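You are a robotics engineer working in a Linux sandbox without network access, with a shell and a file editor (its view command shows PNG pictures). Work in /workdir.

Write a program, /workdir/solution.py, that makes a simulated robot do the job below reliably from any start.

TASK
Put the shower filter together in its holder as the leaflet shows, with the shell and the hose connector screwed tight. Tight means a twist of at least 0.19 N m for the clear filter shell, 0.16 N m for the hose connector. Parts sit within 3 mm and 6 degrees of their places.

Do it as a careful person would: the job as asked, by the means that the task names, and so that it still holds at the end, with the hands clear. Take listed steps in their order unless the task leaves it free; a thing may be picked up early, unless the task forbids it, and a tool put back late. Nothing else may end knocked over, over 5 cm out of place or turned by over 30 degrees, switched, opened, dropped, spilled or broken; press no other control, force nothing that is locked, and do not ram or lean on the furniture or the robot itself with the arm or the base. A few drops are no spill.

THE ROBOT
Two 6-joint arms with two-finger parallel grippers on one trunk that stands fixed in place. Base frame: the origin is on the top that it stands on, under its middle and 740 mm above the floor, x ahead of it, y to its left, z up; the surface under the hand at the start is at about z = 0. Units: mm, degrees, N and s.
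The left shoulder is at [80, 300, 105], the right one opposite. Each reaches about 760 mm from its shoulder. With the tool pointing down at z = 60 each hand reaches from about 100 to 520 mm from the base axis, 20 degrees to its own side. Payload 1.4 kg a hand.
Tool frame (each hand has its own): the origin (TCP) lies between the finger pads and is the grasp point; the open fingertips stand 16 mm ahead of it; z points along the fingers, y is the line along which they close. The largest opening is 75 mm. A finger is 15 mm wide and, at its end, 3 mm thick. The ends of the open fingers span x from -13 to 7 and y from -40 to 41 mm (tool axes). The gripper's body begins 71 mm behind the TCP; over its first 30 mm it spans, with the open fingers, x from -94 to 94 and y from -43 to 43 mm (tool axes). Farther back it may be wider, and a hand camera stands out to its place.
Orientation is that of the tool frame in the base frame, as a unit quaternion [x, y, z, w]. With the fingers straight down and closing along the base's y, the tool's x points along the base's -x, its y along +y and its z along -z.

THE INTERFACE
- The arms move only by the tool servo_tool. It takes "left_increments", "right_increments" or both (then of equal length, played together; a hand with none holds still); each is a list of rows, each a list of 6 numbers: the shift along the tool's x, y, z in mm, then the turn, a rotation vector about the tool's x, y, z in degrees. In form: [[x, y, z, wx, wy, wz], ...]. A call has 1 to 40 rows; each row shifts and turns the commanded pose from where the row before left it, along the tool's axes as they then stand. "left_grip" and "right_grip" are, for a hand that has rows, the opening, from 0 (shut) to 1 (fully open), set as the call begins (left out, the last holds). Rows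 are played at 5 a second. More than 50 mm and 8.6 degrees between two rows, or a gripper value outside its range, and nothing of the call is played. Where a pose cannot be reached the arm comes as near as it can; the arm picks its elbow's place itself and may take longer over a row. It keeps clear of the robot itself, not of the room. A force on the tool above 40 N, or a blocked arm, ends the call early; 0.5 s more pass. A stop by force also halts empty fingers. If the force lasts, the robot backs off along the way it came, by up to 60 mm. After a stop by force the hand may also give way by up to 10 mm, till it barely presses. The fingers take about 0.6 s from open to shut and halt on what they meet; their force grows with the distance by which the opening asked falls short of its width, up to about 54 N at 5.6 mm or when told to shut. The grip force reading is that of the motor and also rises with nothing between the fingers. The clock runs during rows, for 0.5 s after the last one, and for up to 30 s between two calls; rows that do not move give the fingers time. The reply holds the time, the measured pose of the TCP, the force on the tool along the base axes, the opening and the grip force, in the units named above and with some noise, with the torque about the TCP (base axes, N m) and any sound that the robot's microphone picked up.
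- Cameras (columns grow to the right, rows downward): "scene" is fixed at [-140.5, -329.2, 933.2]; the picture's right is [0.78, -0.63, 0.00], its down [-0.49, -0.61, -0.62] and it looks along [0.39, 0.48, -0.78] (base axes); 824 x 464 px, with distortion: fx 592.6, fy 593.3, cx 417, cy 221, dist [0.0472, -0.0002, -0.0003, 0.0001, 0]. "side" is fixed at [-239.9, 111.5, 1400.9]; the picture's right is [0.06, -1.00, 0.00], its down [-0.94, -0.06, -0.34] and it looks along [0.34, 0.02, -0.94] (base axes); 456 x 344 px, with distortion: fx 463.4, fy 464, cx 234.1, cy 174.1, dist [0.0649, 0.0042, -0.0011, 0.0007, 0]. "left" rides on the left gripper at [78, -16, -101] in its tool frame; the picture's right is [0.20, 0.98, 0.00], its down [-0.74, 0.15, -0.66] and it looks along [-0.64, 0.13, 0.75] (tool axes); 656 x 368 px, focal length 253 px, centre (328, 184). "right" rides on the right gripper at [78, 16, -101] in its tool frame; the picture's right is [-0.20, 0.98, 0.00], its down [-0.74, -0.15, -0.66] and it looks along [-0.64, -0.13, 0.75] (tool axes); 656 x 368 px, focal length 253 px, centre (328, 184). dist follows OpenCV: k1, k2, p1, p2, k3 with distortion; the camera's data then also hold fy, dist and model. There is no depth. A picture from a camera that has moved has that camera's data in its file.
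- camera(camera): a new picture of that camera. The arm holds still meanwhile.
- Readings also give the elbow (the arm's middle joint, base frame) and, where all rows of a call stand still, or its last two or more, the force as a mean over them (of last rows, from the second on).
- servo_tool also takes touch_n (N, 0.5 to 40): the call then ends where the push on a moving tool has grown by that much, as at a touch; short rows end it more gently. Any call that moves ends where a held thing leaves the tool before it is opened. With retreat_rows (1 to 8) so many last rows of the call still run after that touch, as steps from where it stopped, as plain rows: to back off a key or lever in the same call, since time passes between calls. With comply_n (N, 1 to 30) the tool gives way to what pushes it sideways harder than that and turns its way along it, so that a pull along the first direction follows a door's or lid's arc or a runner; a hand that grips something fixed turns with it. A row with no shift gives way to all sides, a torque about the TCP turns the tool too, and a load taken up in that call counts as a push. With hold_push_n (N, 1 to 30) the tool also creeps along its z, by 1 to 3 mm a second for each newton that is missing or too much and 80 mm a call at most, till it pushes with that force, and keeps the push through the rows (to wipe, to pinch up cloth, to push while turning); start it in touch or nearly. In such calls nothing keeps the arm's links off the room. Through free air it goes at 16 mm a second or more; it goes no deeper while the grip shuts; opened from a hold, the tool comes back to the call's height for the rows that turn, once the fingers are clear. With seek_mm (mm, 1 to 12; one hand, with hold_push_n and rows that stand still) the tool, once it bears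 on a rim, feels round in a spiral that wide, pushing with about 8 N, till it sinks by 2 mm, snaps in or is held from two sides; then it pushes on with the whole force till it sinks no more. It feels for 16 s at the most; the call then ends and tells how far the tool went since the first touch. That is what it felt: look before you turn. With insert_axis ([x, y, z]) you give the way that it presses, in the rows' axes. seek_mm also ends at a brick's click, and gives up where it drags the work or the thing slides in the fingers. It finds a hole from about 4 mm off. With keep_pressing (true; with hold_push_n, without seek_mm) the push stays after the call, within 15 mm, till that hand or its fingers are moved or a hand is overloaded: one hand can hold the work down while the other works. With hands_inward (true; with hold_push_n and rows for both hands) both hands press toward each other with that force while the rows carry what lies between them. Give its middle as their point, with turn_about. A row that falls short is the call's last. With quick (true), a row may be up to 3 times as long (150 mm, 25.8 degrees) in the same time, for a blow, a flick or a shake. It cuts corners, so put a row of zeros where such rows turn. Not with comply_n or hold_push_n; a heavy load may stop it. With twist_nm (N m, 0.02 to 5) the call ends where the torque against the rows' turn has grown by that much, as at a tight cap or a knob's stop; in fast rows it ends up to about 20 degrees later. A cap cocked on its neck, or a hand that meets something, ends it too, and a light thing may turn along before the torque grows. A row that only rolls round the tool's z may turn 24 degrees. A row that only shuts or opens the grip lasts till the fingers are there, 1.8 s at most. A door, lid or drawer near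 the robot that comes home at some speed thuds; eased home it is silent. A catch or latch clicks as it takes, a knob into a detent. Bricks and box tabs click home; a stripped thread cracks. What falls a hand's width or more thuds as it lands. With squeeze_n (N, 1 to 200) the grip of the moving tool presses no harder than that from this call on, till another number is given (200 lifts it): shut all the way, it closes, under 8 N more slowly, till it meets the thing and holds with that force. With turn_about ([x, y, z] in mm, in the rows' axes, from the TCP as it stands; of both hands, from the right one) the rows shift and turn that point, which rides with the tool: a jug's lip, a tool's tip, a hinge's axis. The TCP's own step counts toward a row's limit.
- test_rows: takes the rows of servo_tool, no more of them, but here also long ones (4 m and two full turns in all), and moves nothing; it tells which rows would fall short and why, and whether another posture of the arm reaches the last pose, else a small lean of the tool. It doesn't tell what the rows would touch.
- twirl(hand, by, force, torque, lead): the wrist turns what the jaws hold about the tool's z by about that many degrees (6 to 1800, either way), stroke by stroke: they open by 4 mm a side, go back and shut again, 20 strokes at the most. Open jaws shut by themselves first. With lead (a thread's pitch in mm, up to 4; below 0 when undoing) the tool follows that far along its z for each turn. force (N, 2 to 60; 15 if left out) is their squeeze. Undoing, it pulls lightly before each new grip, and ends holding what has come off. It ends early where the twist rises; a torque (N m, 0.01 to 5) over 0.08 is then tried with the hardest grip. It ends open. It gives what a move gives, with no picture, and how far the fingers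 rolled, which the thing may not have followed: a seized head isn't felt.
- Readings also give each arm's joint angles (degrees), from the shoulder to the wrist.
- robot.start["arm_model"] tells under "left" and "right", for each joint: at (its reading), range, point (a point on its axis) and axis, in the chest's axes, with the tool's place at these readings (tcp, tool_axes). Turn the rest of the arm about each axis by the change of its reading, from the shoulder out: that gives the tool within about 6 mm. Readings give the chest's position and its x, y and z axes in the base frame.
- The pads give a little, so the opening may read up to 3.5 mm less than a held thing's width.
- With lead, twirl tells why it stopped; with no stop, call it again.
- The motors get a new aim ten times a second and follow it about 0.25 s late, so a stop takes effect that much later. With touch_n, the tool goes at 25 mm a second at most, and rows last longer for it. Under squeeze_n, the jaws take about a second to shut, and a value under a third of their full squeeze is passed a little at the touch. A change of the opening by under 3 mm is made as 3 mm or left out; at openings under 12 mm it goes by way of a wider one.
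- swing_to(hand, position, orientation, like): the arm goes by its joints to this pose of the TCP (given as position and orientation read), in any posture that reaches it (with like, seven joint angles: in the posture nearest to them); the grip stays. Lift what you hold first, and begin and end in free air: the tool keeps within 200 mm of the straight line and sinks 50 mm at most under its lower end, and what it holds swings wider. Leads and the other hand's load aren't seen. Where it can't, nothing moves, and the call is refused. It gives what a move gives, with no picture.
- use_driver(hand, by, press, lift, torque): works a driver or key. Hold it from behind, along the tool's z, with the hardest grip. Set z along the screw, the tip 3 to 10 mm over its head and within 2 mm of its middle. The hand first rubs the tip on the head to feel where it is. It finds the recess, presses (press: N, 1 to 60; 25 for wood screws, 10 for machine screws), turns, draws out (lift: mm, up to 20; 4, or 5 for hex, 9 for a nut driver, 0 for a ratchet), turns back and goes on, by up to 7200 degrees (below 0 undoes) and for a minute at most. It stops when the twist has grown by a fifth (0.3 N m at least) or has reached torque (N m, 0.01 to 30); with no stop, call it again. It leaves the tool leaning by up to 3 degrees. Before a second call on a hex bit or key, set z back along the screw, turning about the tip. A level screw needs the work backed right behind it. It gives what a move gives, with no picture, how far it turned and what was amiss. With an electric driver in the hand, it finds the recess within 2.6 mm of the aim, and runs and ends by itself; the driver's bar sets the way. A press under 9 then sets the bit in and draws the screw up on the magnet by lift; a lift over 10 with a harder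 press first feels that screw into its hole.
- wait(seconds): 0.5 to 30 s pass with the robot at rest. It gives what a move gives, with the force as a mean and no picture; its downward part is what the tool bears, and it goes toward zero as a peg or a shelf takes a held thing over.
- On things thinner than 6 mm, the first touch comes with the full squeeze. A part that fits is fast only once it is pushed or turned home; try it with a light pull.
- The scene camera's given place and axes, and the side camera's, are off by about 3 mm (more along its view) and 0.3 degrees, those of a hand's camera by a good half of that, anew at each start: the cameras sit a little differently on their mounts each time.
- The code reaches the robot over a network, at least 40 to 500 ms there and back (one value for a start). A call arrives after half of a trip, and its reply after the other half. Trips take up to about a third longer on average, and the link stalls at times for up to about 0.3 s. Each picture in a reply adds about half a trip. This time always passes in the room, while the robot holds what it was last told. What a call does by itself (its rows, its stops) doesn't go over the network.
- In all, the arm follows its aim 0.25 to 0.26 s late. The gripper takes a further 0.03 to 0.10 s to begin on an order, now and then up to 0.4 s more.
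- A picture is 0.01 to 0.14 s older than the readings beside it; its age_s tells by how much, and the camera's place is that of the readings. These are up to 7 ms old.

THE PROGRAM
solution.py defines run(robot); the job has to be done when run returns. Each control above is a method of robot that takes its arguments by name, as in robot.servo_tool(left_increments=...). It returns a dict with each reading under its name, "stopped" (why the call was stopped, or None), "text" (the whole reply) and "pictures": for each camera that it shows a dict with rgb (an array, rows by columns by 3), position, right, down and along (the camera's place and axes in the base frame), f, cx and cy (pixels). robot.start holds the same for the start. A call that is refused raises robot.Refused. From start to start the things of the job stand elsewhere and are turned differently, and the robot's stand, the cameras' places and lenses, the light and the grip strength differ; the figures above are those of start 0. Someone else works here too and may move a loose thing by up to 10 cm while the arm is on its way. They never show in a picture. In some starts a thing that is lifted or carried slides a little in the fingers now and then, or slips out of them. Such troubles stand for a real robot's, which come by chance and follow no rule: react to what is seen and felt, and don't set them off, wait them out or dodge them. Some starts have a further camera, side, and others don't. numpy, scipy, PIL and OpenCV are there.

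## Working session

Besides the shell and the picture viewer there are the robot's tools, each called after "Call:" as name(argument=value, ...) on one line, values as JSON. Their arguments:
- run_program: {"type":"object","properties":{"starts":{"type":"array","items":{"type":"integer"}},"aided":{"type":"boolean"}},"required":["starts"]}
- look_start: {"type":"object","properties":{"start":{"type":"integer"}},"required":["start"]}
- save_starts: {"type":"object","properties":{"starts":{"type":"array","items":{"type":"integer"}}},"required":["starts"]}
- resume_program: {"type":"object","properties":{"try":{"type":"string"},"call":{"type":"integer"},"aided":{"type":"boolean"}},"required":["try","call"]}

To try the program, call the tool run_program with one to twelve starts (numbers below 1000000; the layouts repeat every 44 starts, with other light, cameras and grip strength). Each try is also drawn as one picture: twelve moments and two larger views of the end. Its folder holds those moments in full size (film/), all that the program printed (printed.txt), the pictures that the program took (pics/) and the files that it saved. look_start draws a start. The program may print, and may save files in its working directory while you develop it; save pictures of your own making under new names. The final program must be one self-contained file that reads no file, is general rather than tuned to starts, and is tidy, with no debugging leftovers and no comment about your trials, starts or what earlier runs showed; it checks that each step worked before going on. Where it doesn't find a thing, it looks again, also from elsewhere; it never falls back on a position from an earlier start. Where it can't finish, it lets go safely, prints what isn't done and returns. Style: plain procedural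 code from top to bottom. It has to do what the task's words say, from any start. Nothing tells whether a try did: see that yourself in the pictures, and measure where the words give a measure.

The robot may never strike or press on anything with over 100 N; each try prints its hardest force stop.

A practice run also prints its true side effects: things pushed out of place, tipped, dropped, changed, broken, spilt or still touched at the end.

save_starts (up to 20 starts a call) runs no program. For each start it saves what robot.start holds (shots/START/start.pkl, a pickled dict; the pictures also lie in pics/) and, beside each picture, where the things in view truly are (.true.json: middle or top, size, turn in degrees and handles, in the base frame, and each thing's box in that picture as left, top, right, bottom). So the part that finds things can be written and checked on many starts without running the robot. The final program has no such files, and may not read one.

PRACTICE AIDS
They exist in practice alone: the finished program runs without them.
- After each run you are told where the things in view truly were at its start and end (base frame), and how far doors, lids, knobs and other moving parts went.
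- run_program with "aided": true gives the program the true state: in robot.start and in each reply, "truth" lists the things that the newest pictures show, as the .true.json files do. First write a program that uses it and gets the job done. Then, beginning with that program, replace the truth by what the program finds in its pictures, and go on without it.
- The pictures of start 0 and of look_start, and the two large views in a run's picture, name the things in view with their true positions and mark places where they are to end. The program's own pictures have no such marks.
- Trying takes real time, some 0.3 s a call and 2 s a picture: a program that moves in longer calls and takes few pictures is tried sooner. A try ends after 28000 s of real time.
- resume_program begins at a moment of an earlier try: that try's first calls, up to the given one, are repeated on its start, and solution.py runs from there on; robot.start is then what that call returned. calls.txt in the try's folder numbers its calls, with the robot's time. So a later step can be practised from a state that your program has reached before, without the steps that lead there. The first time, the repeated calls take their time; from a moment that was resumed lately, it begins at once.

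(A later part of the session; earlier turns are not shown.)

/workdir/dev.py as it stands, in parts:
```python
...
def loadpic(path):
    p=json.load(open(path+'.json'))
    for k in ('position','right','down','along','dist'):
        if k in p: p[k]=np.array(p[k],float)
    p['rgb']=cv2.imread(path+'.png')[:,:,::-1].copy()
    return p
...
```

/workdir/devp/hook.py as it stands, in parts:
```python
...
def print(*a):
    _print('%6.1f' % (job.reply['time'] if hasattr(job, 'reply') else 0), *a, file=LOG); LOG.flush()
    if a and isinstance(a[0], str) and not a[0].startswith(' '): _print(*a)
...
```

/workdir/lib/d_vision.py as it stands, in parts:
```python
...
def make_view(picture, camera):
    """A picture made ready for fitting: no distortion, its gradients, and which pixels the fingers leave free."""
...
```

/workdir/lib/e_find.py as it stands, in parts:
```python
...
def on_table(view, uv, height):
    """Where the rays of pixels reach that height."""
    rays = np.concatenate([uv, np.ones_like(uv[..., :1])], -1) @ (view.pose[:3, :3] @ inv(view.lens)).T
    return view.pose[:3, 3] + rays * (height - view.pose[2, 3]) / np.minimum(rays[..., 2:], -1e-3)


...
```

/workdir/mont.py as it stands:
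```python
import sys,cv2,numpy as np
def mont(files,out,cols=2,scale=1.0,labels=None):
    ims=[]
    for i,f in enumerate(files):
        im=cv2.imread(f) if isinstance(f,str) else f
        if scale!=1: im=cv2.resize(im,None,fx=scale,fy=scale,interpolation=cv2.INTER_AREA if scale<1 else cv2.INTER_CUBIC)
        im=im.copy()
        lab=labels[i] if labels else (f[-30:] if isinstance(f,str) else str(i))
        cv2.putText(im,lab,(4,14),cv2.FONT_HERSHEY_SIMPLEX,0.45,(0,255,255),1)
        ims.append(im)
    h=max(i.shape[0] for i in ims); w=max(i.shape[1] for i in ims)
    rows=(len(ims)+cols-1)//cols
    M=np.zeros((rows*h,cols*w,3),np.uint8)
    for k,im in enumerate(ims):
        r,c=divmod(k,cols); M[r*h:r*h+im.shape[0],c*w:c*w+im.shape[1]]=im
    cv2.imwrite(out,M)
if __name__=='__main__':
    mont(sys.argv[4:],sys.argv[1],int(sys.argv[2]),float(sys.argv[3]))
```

```bash
cd /workdir && cat lib/b_things.py; cat lib/d_vision.py
```

```text
# ---------------------------------------------------------------- the things of the job

def shape(solids, rings, walls, leans=(), rests=(0, 90), **more):
    """A turned thing along its z: solids (r, z0, z1), rings (z, r, points, tone) and walls (r, z0, z1, points, tone).

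    The tone is 1 where the inner side of an edge is the brighter one, -1 where it is the darker one, else 0.
    Leans are tilts from which it rights itself, rests those at which it can stay on the table.
    """
    return SimpleNamespace(solids=solids, rings=rings, walls=walls, leans=leans, rests=rests,
                           radius=max(s[0] for s in solids), height=max(s[2] for s in solids), **more)


BENCH = np.array([[-370.0, -700.0], [480.0, 700.0]])  # From the holder, which is screwed to it; walls stand beyond it.
PLATE = np.array([49.8, 64.75, 10.0])
LEAFLET = np.array([96.5, 210.0, 265.0])
SHAPES = {
    "holder": shape([(35.5, 10, 28), (29.2, 28, 47.7), (25.3, 47.7, 60)],
                    [(10, 35.5, 24, -1), (28, 35.5, 32, 1), (47.7, 29.2, 32, 1), (60, 25.3, 48, 1), (60, 22.1, 48, -1)],
                    [(35.5, 10, 28, 3, -1), (29.2, 28, 47.7, 4, 0), (25.3, 47.7, 60, 3, 0)]),
    "strainer": shape([(21, 0, 5), (6.2, 5, 28)],
                      [(0, 21, 32, 0), (5, 21, 40, 0), (5, 17.8, 32, 0), (28, 5.8, 20, 1)], [(6.1, 5, 28, 8, 0)],
                      hold=19.0, width=12.5, seat=50.0, gates=[(60.0, "holder", 0.6)], squeeze=25,
                      leans=(25, 50), rests=(0, 123)),
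    "core": shape([(12.8, 0, 75)], [(0.2, 12.7, 32, -1), (74.8, 12.7, 32, 0), (75, 7, 20, -1)], [(12.7, 0, 75, 20, -1)],
                  hold=50.0, width=26.0, seat=55.0, gates=[(78.0, "strainer", 0.6)], squeeze=25),
    "sleeve": shape([(20.5, 0, 75)], [(0, 20.5, 40, 0), (75, 20.5, 40, 1), (75, 14.2, 28, -1)], [(20.5, 0, 75, 20, 0)],
                    hold=48.0, width=41.0, seat=55.0, gates=[(130.0, "core", 0.9), (60.0, "holder", 1.3)], squeeze=20),
    "shell": shape([(29.1, 0, 83.5), (29, 83.5, 87), (27, 87, 89), (9.2, 89, 100), (8, 100, 101)],
                   [(0, 29.2, 56, 0), (83.5, 29, 48, 0), (87, 29.1, 48, 0), (89, 27.1, 48, 0),
                    (99.9, 9.5, 20, 0), (101, 8.1, 20, 0)],
                   [(29.15, 0, 48, 14, 1), (29.35, 52, 83, 10, 1), (9.3, 90, 100, 4, 0)],
                   hold=58.0, width=59.0, seat=50.0, gates=[(130.0, "sleeve", 1.5), (60.0, "holder", 0.7)], squeeze=35,
                   pitch=3.0, thread=9.0, running=25, tight=0.5),
    "connector": shape([(14.7, 0, 17.1), (12.45, 17.1, 19.3), (9.45, 19.3, 33.9), (8.2, 33.9, 35.2)],
                       [(0, 14.6, 32, 0), (0, 9.6, 28, 0), (17.1, 14.75, 36, 1), (19.3, 12.5, 28, -1),
                        (33.9, 9.5, 28, 1), (35.2, 6, 40, -1)],
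                       [(14.8, 0, 15.7, 5, 0), (9.5, 21.5, 33.3, 5, 0)],
                       hold=14.5, width=30.0, seat=139.0, gates=[(151.0, "shell", 0.6)], squeeze=30,
                       leans=(20, 32), rests=(0, 108, 90, 180), pitch=1.8, thread=10.0, running=35, tight=0.42),
}
PARTS = ["strainer", "core", "sleeve", "shell", "connector"]
SCREWED = PARTS[3:]


# ---------------------------------------------------------------- keeping clear

FINGER_BALLS = np.array([(-11, 1.5, 14, 2), (5, 1.5, 14, 2), (-23, 3, 0, 4), (6, 2.5, 0, 3), (-41, 6, -20, 7),
                         (-18, 5, -20, 6), (5, 4, -20, 5), (-58, 8, -40, 10), (-30, 9, -40, 10), (2, 8, -40, 9),
                         (-76, 11, -62, 14), (-52, 12, -61, 14), (-27, 12, -60, 14), (-2, 13, -60, 14)], float)
PALM_BALLS = np.array([(x, y, -83, 14) for x in (-80, -55, -30, -5) for y in (-38, -13, 13, 38)]
                      + [(-44, 0, -118, 33), (-44, 0, -160, 35), (15, 0, -122, 9), (45, 0, -112, 12)], float)
WRIST_BALLS = np.array([(58, 0, -74, 41), (52, 0, -20, 40), (0, 0, 0, 44)], float)
FOREARM_BALLS = np.array([(10, 0, 5, 52), (20, 0, 55, 48), (80, 0, 58, 40), (135, 0, 60, 38), (190, 0, 60, 40)], float)
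MAST_BALLS = np.array([(0, 0, 10, 52), (0, 0, 60, 40)] + [(-0.3 * z, 0, 60 + z, 27) for z in range(30, 580, 30)]
                      + [(-120, 0, 670, 60), (-130, 0, 770, 58)], float)


def arm_balls(hand, q, opening, load=None):
    """Balls that cover the hand, the forearm and a load (name, pose in the tool): their middles and radii."""
    _, elbow, wrist, tool = arm_points(hand, q)
    finger = FINGER_BALLS + [0, opening / 2, 0, 0]
    balls = [finger, finger * [1, -1, 1, 1], PALM_BALLS, [(79, -16 * SIDE[hand], -101, 18)]]
    if load:
        for r, z0, z1 in SHAPES[load[0]].solids:
            rim = apply(load[1] @ spin(np.arange(0, 360, 45)), np.outer(np.linspace(z0, z1, 3), UP) + [r - 1, 0, 0])
            balls.append(np.c_[rim.reshape(-1, 3), np.ones(24)])
    balls = np.vstack(balls)
    forearm = apply(frame(elbow, turn(2, q[..., 0]) @ turn(1, q[..., 1] + q[..., 2])), FOREARM_BALLS[:, :3])
    return (np.concatenate([apply(tool, balls[:, :3]), apply(wrist, WRIST_BALLS[:, :3]), forearm], -2),
            np.r_[balls[:, 3], WRIST_BALLS[:, 3], FOREARM_BALLS[:, 3]])


def stand_balls(hand, q):
    """Balls that cover an arm's foot and upper arm."""
    shoulder, elbow, _, _ = arm_points(hand, q)
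    balls = [(*foot(hand)[:2], z, 48) for z in (30, 70)]
    return np.array(balls + [(*p, 44) for p in np.linspace(shoulder, elbow, 7)])


def distance_to(name, pose, points):
    p = (points - pose[:3, 3]) @ pose[:3, :3]
    out, z = np.hypot(p[..., 0], p[..., 1]), p[..., 2]
    if name == "leaflet":
        face = (-p[..., 0] - LEAFLET[0] + 0.506 * z) / np.hypot(1, 0.506)
        sides = [(face, p[..., 0] - LEAFLET[0], np.abs(p[..., 1]) - LEAFLET[1], z - LEAFLET[2])]
    else:
        sides = [(out - r, z0 - z, z - z1) for r, z0, z1 in SHAPES[name].solids]
    if name == "holder":
        sides.append((np.abs(p[..., 0]) - PLATE[0], np.abs(p[..., 1]) - PLATE[1], z - PLATE[2] - 2))
    return np.min([norm(np.maximum(s, 0), axis=0) + np.minimum(np.max(s, 0), 0) for s in sides], 0)


def berth(name):
    """The extra room that a thing gets: the leaflet and the open stack in the holder topple easily."""
    return 12.0 if name == "leaflet" or name in job.seated[1:] and "shell" not in job.seated else 0.0


def bench():
    """The corners of the bench's top, as far as they are known."""
    return (BENCH + job.things["holder"][:2, 3] if "holder" in job.things
            else np.array([[-200.0, -900.0], [800.0, 900.0]]))


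def clearance(hand, q, opening, load=None, close=(), planned=False):
    """The least distance of the arm from the table, the walls, the things and the rest of the robot.

    It may come close to what is named in close; with "fingertips" there, these may wedge in beside anything.
    For a move that is only planned, the other arm counts as parked.
    """
    middles, radii = arm_balls(hand, np.nan_to_num(q), opening, load)
    gaps = np.minimum(middles[..., 2] + (6.0 if "table" in close else 0.0),
                      (bench()[1] + 45 - middles[..., :2]).min(-1))
    wedge = np.zeros(len(radii))
    wedge[[*range(7), *range(len(FINGER_BALLS), len(FINGER_BALLS) + 7)]] = 22.0 * ("fingertips" in close)
    for name, pose in job.things.items():
        allowed = 8.0 if name in close else wedge * (name not in job.seated) - berth(name)
        gaps = np.minimum(gaps, distance_to(name, pose, middles) + allowed)
    other = other_hand(hand)
    posture = parked(other) if planned else true_joints(other)
    robot = np.vstack([MAST_BALLS[:14], stand_balls(other, posture), stand_balls(hand, posture)[:2] - [0, 0, 0, 8],
                       np.column_stack(arm_balls(other, posture, FULL_OPENING))[::-1][:25]])
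    squares = (middles ** 2).sum(-1)[..., None] + (robot[:, :3] ** 2).sum(1) - 2 * middles @ robot[:, :3].T
    gaps = np.minimum(gaps, (np.sqrt(np.abs(squares)) - robot[:, 3] - 5).min(-1))
    beside_feet = np.abs(np.abs(middles - [60, 0, 0]) - [0, 300, 0]) - [22, 98, 46]
    gaps = np.minimum(gaps, norm(np.maximum(beside_feet, 0), axis=-1) - 16)
    shoulder, elbow, _, _ = arm_points(hand, np.nan_to_num(q))
    for share in (0, 0.2, 0.4, 0.6):
        own = norm(middles[..., :-5, :] - (shoulder + share * (elbow - shoulder))[..., None, :], axis=-1) - 50
        gaps[..., :-5] = np.minimum(gaps[..., :-5], own)
    gaps = (gaps - radii).min(-1)
    for barred in job.arms[hand].barred:
        gaps = np.minimum(gaps, norm(np.nan_to_num(q - barred) * [1, 1, 1, 0.6, 0.6, 0.2], axis=-1) - 3)
    return gaps


def other_hand(hand):
    return "left" if hand == "right" else "right"


# ---------------------------------------------------------------- fitting outlines to pictures

FINGER_CORNERS = np.array([(x, y, z) for z, front, back, thick in ((16, 7, -13, 3), (-19, 10, -24, 8),
                                                                  (-60, 11, -70, 25), (-70, 11, -88, 26))
                           for x in (front, back) for y in (0, thick)], float)


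def picture_pose(picture):
    axes = np.array([picture["right"], picture["down"], picture["along"]]).T
    return frame(picture["position"], Rotation.from_matrix(axes).as_matrix())


def make_view(picture, camera):
    """A picture made ready for fitting: no distortion, its gradients, and which pixels the fingers leave free."""
    rgb = np.ascontiguousarray(picture["rgb"], np.uint8)
    lens = np.array([[picture["f"], 0, picture["cx"] - 0.5], [0, picture.get("fy", picture["f"]), picture["cy"] - 0.5],
                     [0, 0, 1]])
    free = np.ones(rgb.shape[:2], np.uint8)
    if picture.get("dist") is not None:
        rgb, free = (cv2.undistort(image, lens, np.asarray(picture["dist"], float)) for image in (rgb, free))
    colours = cv2.cvtColor(rgb, cv2.COLOR_RGB2YCrCb).astype(np.float32)
    soft = cv2.GaussianBlur(np.dstack([110 * np.log(colours[..., 0] + 40), 1.5 * colours[..., 1:]]), (0, 0), 0.7)
    view = SimpleNamespace(camera=camera, rgb=rgb, lens=lens, free=free, pose=job.shift @ picture_pose(picture),
                           slack=10.0, gx=cv2.Sobel(soft, -1, 1, 0, scale=0.125),
                           gy=cv2.Sobel(soft, -1, 0, 1, scale=0.125))
    if camera in SIDE:
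        arm = job.arms[camera]
        view.q, view.heading = joints_for(camera, picture_pose(picture) @ inv(arm.mount), 1.0), arm.heading
        view.slack = 9.0 if len(arm.sightings) > 1 else 40.0
        fingers = np.zeros_like(free)
        fingers[283:] = 1
        for sign in (1, -1):
            corners = (FINGER_CORNERS + [0, arm.opening / 2, 0]) * [1, sign, 1]
            uv = pixels(view, apply(inv(arm.mount @ nudge(arm.errors[3])), corners)).round().astype(np.int32)
            for first in (0, 4, 8):
                cv2.fillConvexPoly(fingers, cv2.convexHull(uv[first:first + 8]), 1)
        view.free = 1 - cv2.dilate(fingers, np.ones((9, 9), np.uint8))
        view.pose = camera_pose(camera, view.q, view.heading)
    return view


def look(camera):
    return make_view(job.robot.camera(camera=camera)["pictures"][camera], camera)


def camera_pose(hand, q, heading, errors=None):
    """Where a hand's camera truly is at the joint angles read."""
    arm = job.arms[hand]
    errors = arm.errors if errors is None else errors
    return tool_pose(hand, q + joint_error(hand, q, heading, errors)) @ arm.mount @ nudge(errors[3])


def pixels(view, points):
    """Pixels of points given in the camera's axes."""
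    return points[..., :2] / np.maximum(points[..., 2:], 1.0) * np.diag(view.lens)[:2] + view.lens[:2, 2]


def usable(view, points):
    """Which points (in the camera's axes) fall on free pixels."""
    uv = pixels(view, points).round().astype(int)
    height, width = view.free.shape
    inside = (points[..., 2] > 20) & (uv > 2).all(-1) & (uv < [width - 3, height - 3]).all(-1)
    return inside & (view.free[uv[..., 1].clip(0, height - 1), uv[..., 0].clip(0, width - 1)] > 0)


def hidden(points, eye, solids, grown):
    """Which points lie behind upright cylinders, grown by so much, as seen from the eye."""
    d = eye - points
    a = np.maximum((d[:, :2] ** 2).sum(1), 1e-9)
    b = (points[:, :2] * d[:, :2]).sum(1) / a
    c = (points[:, :2] ** 2).sum(1)
    dz = np.where(np.abs(d[:, 2]) < 1e-6, 1e-6, d[:, 2])
    hit = np.zeros(len(points), bool)
    for r, z0, z1 in solids:
        half = np.sqrt(np.maximum(b * b - (c - (r + grown) ** 2) / a, 0))
        t0, t1 = (z0 - grown - points[:, 2]) / dz, (z1 + grown - points[:, 2]) / dz
        enter = np.maximum(np.maximum(-b - half, np.minimum(t0, t1)), 0)
        hit |= enter < np.minimum(np.minimum(half - b, np.maximum(t0, t1)), 1)
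    return hit


def outline(name, eye):
    """Points on a thing's edges as seen from the eye: rows of place, tangent, outward direction and tone."""
    rows = []

    def line(a, b, out, count, tone):
        places = a + np.outer((np.arange(count) + 0.5) / count, b - a)
        rows.append(np.c_[places, np.tile(np.r_[(b - a) / norm(b - a), out, tone], (count, 1))])

    def ring(middle, r, count, tone):
        axes = turn(2, np.arange(count) * 360 / count)
        rows.append(np.c_[middle + r * axes[..., 0], axes[..., 1], axes[..., 0], np.full(count, tone)])

    for z, r, count, tone in SHAPES[name].rings:
        ring(z * UP, r, count, tone)
    for r, z0, z1, count, tone in SHAPES[name].walls:
        spread = np.arccos(min(r / max(np.hypot(*eye[:2]), 1e-6), 1.0))
        for out in turn(2, np.degrees(np.arctan2(eye[1], eye[0]) + np.array([spread, -spread])))[..., 0]:
            line(r * out + z0 * UP, r * out + z1 * UP, out, count, tone)
    if name == "holder":
        for side, axes in enumerate(turn(2, [0, 90, 180, 270])):
            out, half = axes[:, 0], PLATE[side % 2]
            along, top = axes[:, 1] * (PLATE[1 - side % 2] - 4), out * (half - 0.3) + (PLATE[2] - 0.3) * UP
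            ring(np.sign(out + axes[:, 1]).round() * [38, 53, 0] + 12 * UP, 4.1, 10, 1)
            if out @ eye > half:
                line(out * half - along, out * half + along, out, 16, -1)
            else:
                line(top - along, top + along, out, 32, -1)
            if out @ eye > half + 0.3 * eye[2]:
                line(top - along, top + along, out, 16, 1)
    rows = np.vstack(rows)
    return rows[~hidden(rows[:, :3], eye, SHAPES[name].solids, -0.25)]


def traced(view, name, pose, others):
    """The visible edge points of a thing at a pose: places on it, pixels, normals in the picture and tones."""
    seen = inv(view.pose) @ pose
    rows = outline(name, inv(seen)[:3, 3])
    keep = usable(view, apply(seen, rows[:, :3]))
    for other, where in others.items():
        if other != name and other in SHAPES:
            to_other = inv(where)
            keep &= ~hidden(apply(to_other @ pose, rows[:, :3]), (to_other @ view.pose)[:3, 3],
                            SHAPES[other].solids, 0.7)
    rows = rows[keep]
    uv, ahead, outside = (pixels(view, apply(seen, rows[:, :3] + 0.2 * step))
                          for step in (0, rows[:, 3:6], rows[:, 6:9]))
    normals = (ahead - uv)[:, ::-1] * [-1, 1] / np.maximum(norm(ahead - uv, axis=1, keepdims=True), 1e-9)
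    normals *= np.where(((outside - uv) * normals).sum(1, keepdims=True) < 0, -1, 1)
    return rows[:, :3], uv, normals, rows[:, 9]


def nearest_edges(view, uv, normals, tones, reach):
    """For each point, how far along its normal the fitting edge lies, and how clear that edge is (0 to 1)."""
    offsets = np.arange(-np.ceil(reach * 2) - 1, np.ceil(reach * 2) + 2) * 0.5
    tangents = normals[:, ::-1] * [1, -1]
    gx = gy = 0
    for side in (-1.0, 0.0, 1.0):
        at = (uv[:, None] + offsets[:, None] * normals[:, None] + side * tangents[:, None]).astype(np.float32)
        gx = gx + cv2.remap(view.gx, at, None, cv2.INTER_CUBIC) / 3
        gy = gy + cv2.remap(view.gy, at, None, cv2.INTER_CUBIC) / 3
    across, along = (gx * v[:, None, :1] + gy * v[:, None, 1:] for v in (normals, tangents))
    across[..., 0] *= across[..., 0] * tones[:, None] <= 0
    strength = np.sqrt(np.maximum((across ** 2).sum(-1) - 1.5 * (along ** 2).sum(-1), 0))
    mid = strength[:, 1:-1]
    merit = ((mid >= strength[:, :-2]) & (mid > strength[:, 2:])) * mid / (mid + 6.0)
    merit *= np.exp(-0.5 * (offsets[1:-1] / (0.7 * reach)) ** 2)
    k = merit.argmax(1) + 1
    a, b, c = (strength[np.arange(len(uv)), k + d] for d in (-1, 0, 1))
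    shift = offsets[k] + 0.25 * np.clip((a - c) / np.minimum(a - 2 * b + c, -1e-6), -1, 1)
    return shift, (merit.max(1) > 0) * b / (b + 6.0)


def edge_maps(view):
    """For twelve directions, how clear an edge lies at or next to each pixel."""
    if not hasattr(view, "maps"):
        xx, xy, yy = ((a * b).sum(-1) for a, b in ((view.gx, view.gx), (view.gx, view.gy), (view.gy, view.gy)))
        view.maps = []
        for angle in np.arange(12) * np.pi / 6:
            edge = np.sqrt(np.maximum((xx - yy) * np.cos(angle) + 2 * xy * np.sin(angle) - 0.6 * (xx + yy), 0) / 0.4)
            edge = cv2.dilate((edge / (edge + 8)).astype(np.float32), np.ones((3, 3), np.uint8))
            view.maps.append(np.where(view.free, cv2.GaussianBlur(edge, (0, 0), 1.0), np.float32(0.15)))
    return view.maps


def search(view, name, poses, reach, others, keep=4):
    """Slides the outlines of these poses over the picture and gives the best matches, swung about the camera."""
    maps = np.pad(edge_maps(view), ((0, 0), (reach, reach), (reach, reach)), constant_values=0.15)
    found = []
    for pose in poses:
        _, uv, normals, _ = traced(view, name, pose, others)
        if len(uv) < 15:
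            continue
        ways = np.round(np.arctan2(normals[:, 1], normals[:, 0]) / np.pi * 12).astype(int) % 12
        total = sum(maps[way, v:v + 2 * reach + 1, u:u + 2 * reach + 1]
                    for (u, v), way in zip(uv.round().astype(int), ways))
        for _ in range(2):
            _, score, _, at = cv2.minMaxLoc(total)
            cv2.circle(total, at, 3, 0, -1)
            a, b = (inv(view.lens) @ np.append(uv.mean(0) + shift, 1) for shift in (0, np.array(at) - reach))
            swing = nudge(np.r_[0, 0, 0, np.degrees(np.cross(a, b) / norm(a) / norm(b))])
            found.append((score / len(uv), view.pose @ swing @ inv(view.pose) @ pose))
    return [pose for _, pose in sorted(found, key=lambda f: -f[0])[:keep]]


def refine(view, name, pose, expected, spread, others, reaches=(4, 3, 2, 2, 1.5, 1.5)):
    """Fits a thing's pose to the edges. It is held near the expected pose by the spread (mm, degrees; its own axes)."""
    fit = SimpleNamespace(pose=pose, support=0.0, points=0, information=np.zeros((6, 6)))
    prior = np.diag(np.asarray(spread, float) ** -2)
    for reach in reaches:
        places, uv, normals, tones = traced(view, name, fit.pose, others)
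        if len(uv) < 15:
            fit.support = 0.0
            break
        shift, weight = nearest_edges(view, uv, normals, tones, reach)
        weight = weight / (1 + (shift / (0.4 * reach)) ** 2) ** 2
        moved = pixels(view, apply(inv(view.pose) @ fit.pose @ nudge(0.01 * np.eye(6)), places))
        slopes = ((moved - uv) * normals).sum(-1) / 0.01
        fit.information, fit.support, fit.points = (slopes * weight) @ slopes.T, weight.mean(), len(uv)
        pull = (slopes * weight) @ shift - prior @ nudge_of(inv(expected) @ fit.pose)
        fit.pose = fit.pose @ nudge(np.linalg.solve(fit.information + prior, pull))
    return fit


def in_view():
    """All things with their poses, those in the hands included."""
    return dict(job.things, **{arm.load[0]: true_tool(hand) @ arm.load[1]
                               for hand, arm in job.arms.items() if arm.load})


def locate(view, name, expected, spread, reach, trials=None, others=None):
    """The best fit of a thing within so many pixels of its expected pose or of the trial poses."""
    others = in_view() if others is None else others
    starts = [expected] + search(view, name, [expected] if trials is None else trials, reach, others)
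    return max((refine(view, name, start, expected, spread, others) for start in starts), key=lambda fit: fit.support)


# ---------------------------------------------------------------- learning the arms' errors from the holder

def calibrate():
    """Fits both arms' errors and the holder's place to all sightings of the holder."""
    def unpack(x):
        errors = USUAL_ERRORS + ERROR_SPREAD * x[3:].reshape(2, 4, 6)
        return job.holder_guess @ frame([*(job.holder_doubt * x[:2]), 0], turn(2, 15 * x[2])), dict(zip(SIDE, errors))

    def misfit(x):
        holder, errors = unpack(x)
        parts = [x]
        for hand, (q, heading, seen, weight) in sightings.items():
            slip = nudge_of(inv(camera_pose(hand, q, heading, errors[hand]) @ seen) @ holder)
            slip = (weight @ slip[..., None])[..., 0]
            parts.append((slip / (1 + (slip ** 2).sum(1, keepdims=True) / 12) ** 0.35).ravel())
        return np.concatenate(parts)

    sightings = {hand: [np.array(column) for column in zip(*arm.sightings)]
                 for hand, arm in job.arms.items() if arm.sightings}
    job.unknowns = least_squares(misfit, job.unknowns, method="lm", xtol=1e-4, ftol=1e-4).x
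    job.things["holder"], errors = unpack(job.unknowns)
    for hand, arm in job.arms.items():
        arm.errors = errors[hand]


def hunt_holder(view, doubt):
    """Fits the holder, turned by up to so many degrees, in a picture whose camera may be some degrees off."""
    holder, spread = job.things["holder"], [30, 30, 30, 6, 6, doubt]
    ray = (inv(view.pose) @ holder)[:3, 3]
    trials = [view.pose @ frame(ray * scale) @ inv(view.pose) @ holder @ spin(angle)
              for scale in (-0.06, 0, 0.06) for angle in range(-doubt, doubt + 1, 6)]
    fit = locate(view, "holder", holder, spread, 60, trials)
    steps = np.vstack([size * np.diag([0, 0, 8, 4, 4, 5])[2:] for size in (1, -1, 2, -2)])
    for _ in range(5):
        best = max((refine(view, "holder", fit.pose @ rise(30.0) @ nudge(step) @ rise(-30.0), holder, spread, in_view())
                    for step in steps), key=lambda fit: fit.support)
        if best.support < fit.support + 0.005:
            break
        fit = best
    return fit


def sight_holder(view):
    """Measures the holder in a hand's picture and improves the calibration with it. Returns whether it was made out."""
    arm, first = job.arms[view.camera], not any(arm.sightings for arm in job.arms.values())
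    fit = locate(view, "holder", job.things["holder"], [6, 6, 6, 1.5, 1.5, 1.5], 12)
    if len(arm.sightings) < 2 or fit.support < 0.3 and fit.points > 150:
        fit = max(fit, hunt_holder(view, 90 if first else 18), key=lambda fit: fit.support)
    if fit.support < 0.27 or fit.points < 60:
        return False
    if first:
        job.holder_guess = frame(job.holder_guess[:3, 3], turn(2, heading_of(fit.pose)))
    noise = inv(fit.information + 1e-4 * np.eye(6)) + np.diag([0.35, 0.35, 0.5, 0.15, 0.15, 0.12]) ** 2
    arm.sightings.append((view.q, view.heading, inv(view.pose) @ fit.pose, np.linalg.cholesky(inv(noise)).T))
    calibrate()
    view.pose = camera_pose(view.camera, view.q, view.heading)
    return True


def viewpoint(hand, target, distance, roll=None, gap=30.0):
    """Joint angles from which a hand's camera sees the target past the open fingers, as steeply as may be."""
    arm = job.arms[hand]
    swing = np.degrees(np.arctan2(*(target - foot(hand))[1::-1]))
    rolls = np.arange(-90, 91, 30) if roll is None else roll + np.array([-15, 0, 15])
    pitch, lean, rolls, far, low = (g.ravel() for g in np.meshgrid(np.arange(-50, 21, 10), np.arange(-30, 31, 15),
                                                                   rolls, [1.0, 1.2, 1.45], [-0.42, -0.2]))
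    axes = turn(2, swing) @ turn(1, pitch) @ turn(0, lean) @ turn(2, rolls) @ DOWNWARD
    ray = np.stack([0 * low, low, 1 + 0 * low], 1) @ arm.mount[:3, :3].T
    ray = (axes @ (ray / norm(ray, axis=1, keepdims=True))[..., None])[..., 0]
    q = joints_for(hand, frame(target - distance * far[:, None] * ray - axes @ arm.mount[:3, 3], axes))
    cost = 60 * np.abs(np.arccos(-ray[:, 2]) - 0.5) + 60 * (far - 1) + 0.1 * np.abs(q[:, 4])
    cost += 0.1 * np.abs(q[:, 5] - (arm.q[5] if roll is None else roll))
    order = [i for i in np.argsort(cost) if joint_room(hand, q[i]) > 6][:200]
    for i in order:
        if clearance(hand, q[i], FULL_OPENING, arm.load, planned=True) > gap:
            return q[i]
    return None


def learn_arm(hand):
    """Shows a hand the holder from several sides."""
    arm = job.arms[hand]
    park(other_hand(hand))
    for roll, distance in ((0, 260), (-75, 210), (0, 190), (75, 210), (35, 240), (-35, 240)):
        q = viewpoint(hand, job.things["holder"][:3, 3] + 30 * UP, distance, roll, 55.0)
        if q is not None and len(arm.sightings) < 4:
            travel(hand, q)
            sight_holder(look(hand))
    return len(arm.sightings) >= 2
```

```bash
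cd /workdir && python3 - <<'E'
from env import *
d='runs/036_start500005/pics/'
fs=['255_scene','256_side','263_left','275_left','284_left','286_left','288_left','291_left']
ims=[cv2.resize(cv2.imread(d+f+'.png'),(656,368)) for f in fs]
mont(ims,'v/a.png',2,labels=fs)
E
cat dev.py; cat runs/036_start500005/pics/255_scene.json; ls runs/036_start500005/pics | grep png | tail -90 | tr '\n' ' '
```

```text
import pickle,json,os,cv2,numpy as np
from scipy.spatial.transform import Rotation as Rot
from mont import mont
np.set_printoptions(precision=2,suppress=True,linewidth=200)
def start(s): return pickle.load(open(f'/workdir/shots/{s}/start.pkl','rb'))
def truth(s):
    T={}
    for c in ['scene','side','left','right']:
        f=f'/workdir/shots/{s}/pics/000_{c}.true.json'
        if os.path.exists(f):
            for t in json.load(open(f))['things']: T[t['name']]=t
    return T
def loadpic(path):
    p=json.load(open(path+'.json'))
    for k in ('position','right','down','along','dist'):
        if k in p: p[k]=np.array(p[k],float)
    p['rgb']=cv2.imread(path+'.png')[:,:,::-1].copy()
    return p
def proj(p,X):
    c=(np.asarray(X,float)-p['position'])@np.array([p['right'],p['down'],p['along']]).T
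    x,y=c[...,0]/c[...,2],c[...,1]/c[...,2]
    if 'dist' in p:
        k1,k2,p1,p2,k3=p['dist'];r2=x*x+y*y;g=1+k1*r2+k2*r2*r2
        x,y=x*g+2*p1*x*y+p2*(r2+2*x*x),y*g+p1*(r2+2*y*y)+2*p2*x*y
    return np.stack([p['cx']+p['f']*x,p['cy']+p.get('fy',p['f'])*y],-1)
def ortho(p,x0,x1,y0,y1,z,res):
    X,Y=np.meshgrid(np.arange(x1,x0,-res),np.arange(y1,y0,-res),indexing='ij')
    uv=proj(p,np.stack([X,Y,np.full_like(X,z,dtype=float)],-1)).astype(np.float32)
    return cv2.remap(p['rgb'],uv[...,0],uv[...,1],cv2.INTER_LINEAR)
def bgr(im): return np.ascontiguousarray(im[:,:,::-1])
{"position": [-314.6, -762.0, 943.2], "right": [0.7979, -0.6029, 0.0], "down": [-0.3652, -0.4833, -0.7956], "along": [0.4796, 0.6348, -0.6058], "f": 639.4, "cx": 417.0, "cy": 221.0, "fy": 640.2, "dist": [0.0472, -0.0002, -0.0003, 0.0001, 0], "model": "radial", "age_s": 0.071}365_scene.png 366_side.png 369_right.png 373_left.png 377_right.png 380_right.png 384_left.png 388_right.png 393_left.png 395_left.png 397_left.png 400_left.png 402_left.png 406_right.png 410_right.png 412_right.png 416_left.png 418_scene.png 419_side.png 422_right.png 426_left.png 430_right.png 433_right.png 438_left.png 442_right.png 446_left.png 448_left.png 450_left.png 454_left.png 456_left.png 460_right.png 463_right.png 465_right.png 469_left.png 471_scene.png 472_side.png 475_right.png 479_left.png 483_right.png 485_right.png 490_left.png 494_right.png 498_left.png 500_left.png 502_left.png 505_left.png 507_left.png 512_right.png 515_right.png 517_right.png 521_left.png 523_scene.png 524_side.png 527_right.png 531_left.png 535_right.png 537_right.png 541_left.png 546_right.png 550_left.png 552_left.png 554_left.png 557_left.png 559_left.png 561_left.png 564_left.png 567_left.png 571_left.png 575_left.png 581_left.png 584_left.png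 587_left.png 593_left.png 595_left.png 598_left.png 602_left.png 607_left.png 616_left.png 668_left.png 670_left.png 674_left.png 677_left.png 686_left.png 688_left.png 696_left.png 705_left.png 715_left.png 724_left.png 733_left.png 797_left.png 
```

View /workdir/v/a.png

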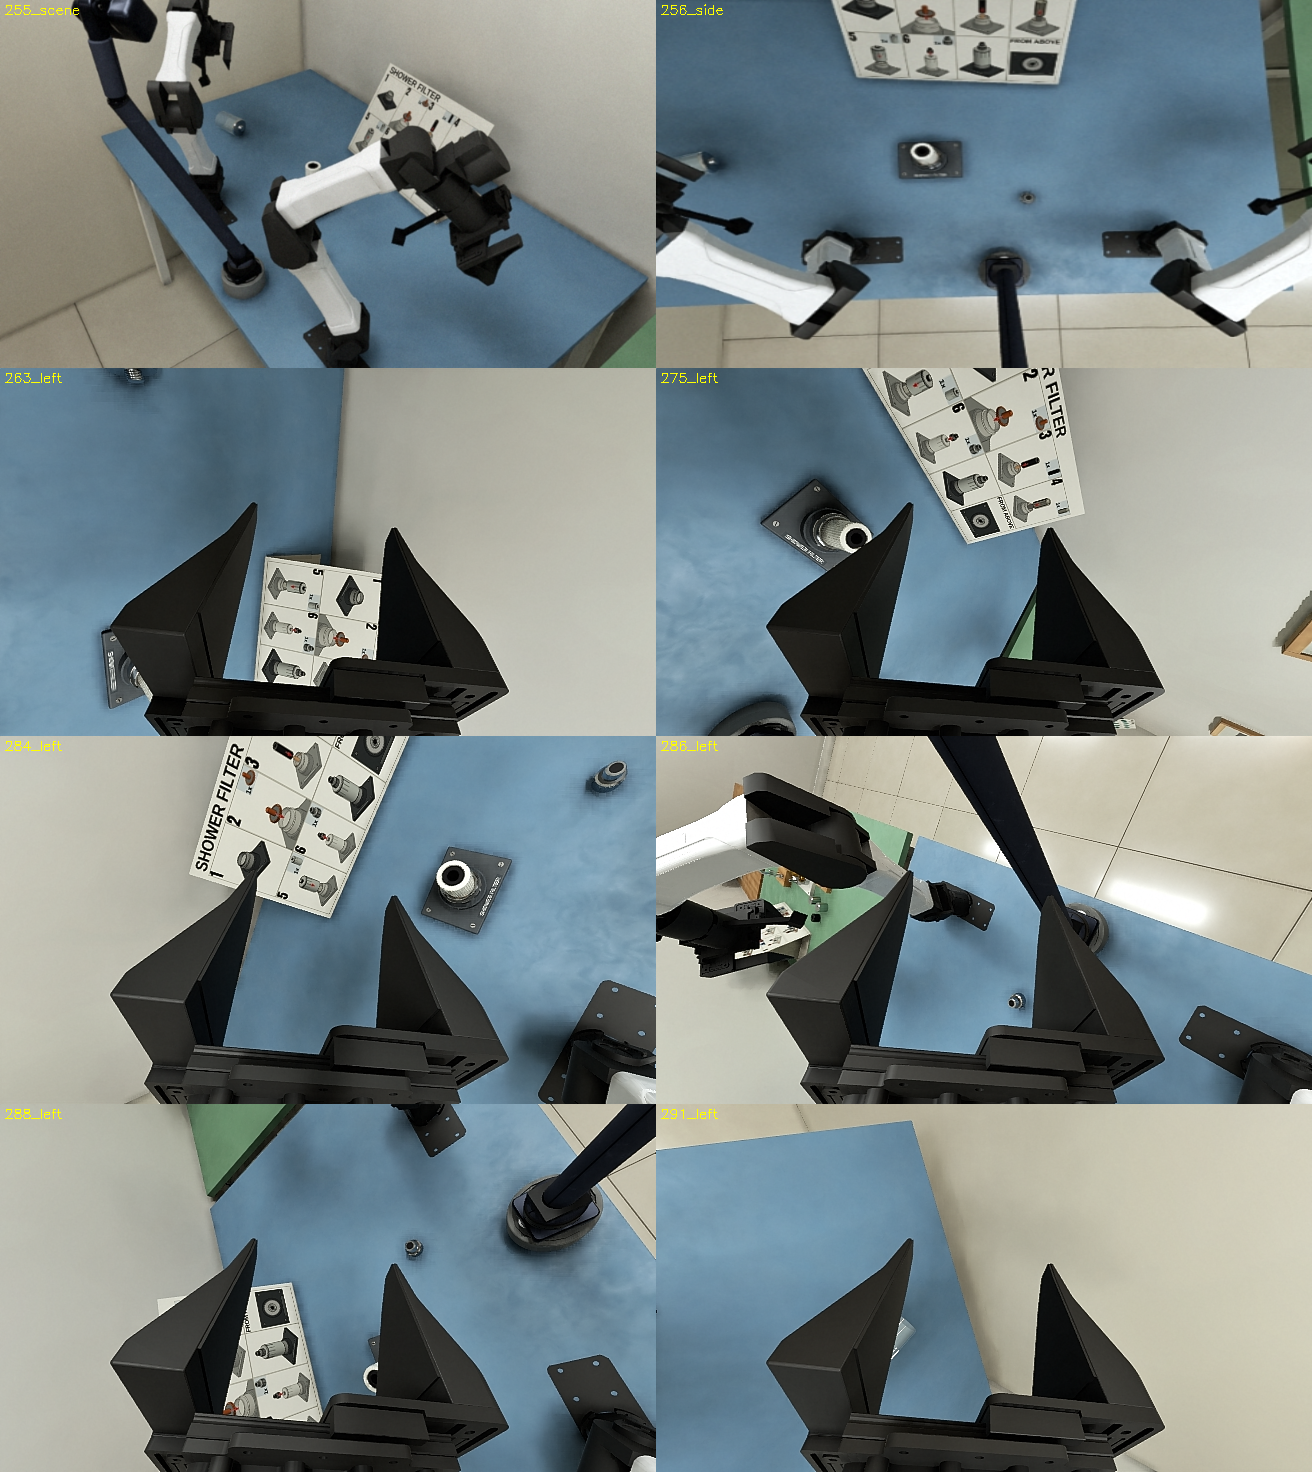

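```bash
cd /workdir && python3 - <<'E'
from env import *
d='runs/036_start500005/pics/'
for f,uv in (('255_scene',(290,156)),):
    p=loadpic(d+f); v=make_view(p,'scene'); print(on_table(v,np.array(uv,float),29.))
fs=['255_scene','310_scene','365_scene','418_scene','471_scene','523_scene']
ims=[cv2.resize(cv2.imread(d+f+'.png')[100:220,220:420],(656,394)) for f in fs]
fs2=['552_left','554_left','557_left','559_left']
ims=[cv2.resize(i,(656,368)) for i in ims]+[cv2.imread(d+f+'.png') for f in fs2]
mont(ims,'v/a.png',2,labels=fs+fs2)
E
cat lib/a_kin.py | head -120
```

```text
[309.05 634.19  29.  ]
"""Puts the shower filter together in its holder and screws the shell and the hose connector tight."""
from itertools import accumulate, chain, islice
from types import SimpleNamespace

import cv2
import numpy as np
from numpy.linalg import inv, norm
from scipy.optimize import least_squares
from scipy.spatial.transform import Rotation

job = SimpleNamespace()


class Trouble(Exception):
    """A step did not work."""


# ---------------------------------------------------------------- geometry of the arms

SIDE = {"left": 1.0, "right": -1.0}
UP = np.array([0.0, 0.0, 1.0])
DOWNWARD = np.diag([-1.0, 1.0, -1.0])
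UPPER_ARM, FOREARM, WRIST_DROP = 264.0, np.array([245.0, 0.0, 60.0]), 74.0
WRIST_TO_TCP = np.array([44.0, 0.0, 166.3])
LOW = np.array([-148.0, -88.0, -88.0, -178.0, -88.0, -118.0])
HIGH = np.array([148.0, 118.0, 85.0, -2.0, 88.0, 118.0])
FULL_OPENING = 75.0


def turn(axis, degrees):
    """Rotation matrices about the axis 0, 1 or 2."""
    angle = np.radians(np.asarray(degrees, float))
    i, j = (axis + 1) % 3, (axis + 2) % 3
    m = np.zeros(angle.shape + (3, 3))
    m[..., axis, axis] = 1.0
    m[..., i, i] = m[..., j, j] = np.cos(angle)
    m[..., j, i] = np.sin(angle)
    m[..., i, j] = -np.sin(angle)
    return m


def frame(place=(0, 0, 0), axes=np.eye(3)):
    place, axes = np.asarray(place, float), np.asarray(axes, float)
    m = np.zeros(np.broadcast_shapes(place.shape[:-1], axes.shape[:-2]) + (4, 4))
    m[..., :3, :3], m[..., :3, 3], m[..., 3, 3] = axes, place, 1.0
    return m


def spin(degrees):
    return frame(axes=turn(2, degrees))


def rise(height):
    return frame(np.multiply.outer(height, UP))


def nudge(x):
    """The pose of a shift (mm) and a rotation vector (degrees)."""
    return frame(x[..., :3], Rotation.from_rotvec(x[..., 3:6], degrees=True).as_matrix())


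def nudge_of(pose):
    return np.concatenate([pose[..., :3, 3], Rotation.from_matrix(pose[..., :3, :3]).as_rotvec(degrees=True)], -1)


def heading_of(pose):
    return np.degrees(np.arctan2(-pose[0, 1], pose[1, 1]))


def apply(pose, points):
    return points @ np.swapaxes(pose[..., :3, :3], -1, -2) + pose[..., None, :3, 3]


def foot(hand):
    return np.array([60.0, 300.0 * SIDE[hand], 105.0])


def arm_points(hand, q):
    """Shoulder, elbow, the wrist's pose and the tool's pose for one or many sets of joint angles."""
    q = np.asarray(q, float)
    swing = turn(2, q[..., 0])
    shoulder = foot(hand) + 20.0 * swing[..., 0]
    elbow = shoulder + UPPER_ARM * (swing @ turn(1, q[..., 1]))[..., 2]
    wrist = elbow + swing @ turn(1, q[..., 1] + q[..., 2]) @ FOREARM
    pitch = swing @ turn(1, q[..., 1] + q[..., 2] + q[..., 3])
    axes = pitch @ turn(0, q[..., 4]) @ turn(2, q[..., 5]) @ DOWNWARD
    return shoulder, elbow, frame(wrist, pitch), frame(wrist - WRIST_DROP * pitch[..., 2] + axes @ WRIST_TO_TCP, axes)


def tool_pose(hand, q):
    return arm_points(hand, q)[3]


def joints_for(hand, pose, stretch=0.96):
    """Joint angles for tool poses; nan where the elbow would be straighter or more folded than the stretch allows."""
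    axes = pose[..., :3, :3]
    centre = pose[..., :3, 3] - axes @ WRIST_TO_TCP - foot(hand)
    swing = np.degrees(np.arctan2(centre[..., 1], centre[..., 0]))
    m = turn(2, -swing) @ axes @ DOWNWARD
    pitch = np.arctan2(m[..., 0, 2], m[..., 2, 2])
    lean = np.degrees(np.arcsin(np.clip(-m[..., 1, 2], -1, 1)))
    roll = np.degrees(np.arctan2(m[..., 1, 0], m[..., 1, 1]))
    out = np.hypot(centre[..., 0], centre[..., 1]) - 20.0 + WRIST_DROP * np.sin(pitch)
    up = centre[..., 2] + WRIST_DROP * np.cos(pitch)
    fore = norm(FOREARM)
    cosine = np.clip((out ** 2 + up ** 2 - UPPER_ARM ** 2 - fore ** 2) / (2 * UPPER_ARM * fore), -1, 1)
    bend = np.arccos(np.where(np.abs(cosine) <= stretch, cosine, np.nan))
    shoulder = np.degrees(np.arctan2(out, up) - np.arctan2(fore * np.sin(bend), UPPER_ARM + fore * np.cos(bend)))
    elbow = np.degrees(bend - np.arctan2(FOREARM[0], FOREARM[2]))
    return np.stack([swing, shoulder, elbow, np.degrees(pitch) - shoulder - elbow, lean, roll], -1)


def levers(hand, q):
    """How strongly the arm's weight bears on each joint."""
    shoulder, elbow, wrist, tool = arm_points(hand, q)
    swing, joint = turn(2, q[..., 0]), wrist[..., :3, 3]
    weight = tool[..., :3, 3] + tool[..., :3, :3] @ [-35.0, 0.0, -100.0]
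    out, across = swing[..., 0], swing[..., 1]
    return np.stack([0 * q[..., 0], ((joint - shoulder) * out).sum(-1) / 300, ((joint - elbow) * out).sum(-1) / 300,
                     ((weight - joint) * out).sum(-1) / 100, ((weight - joint) * across).sum(-1) / 100,
```

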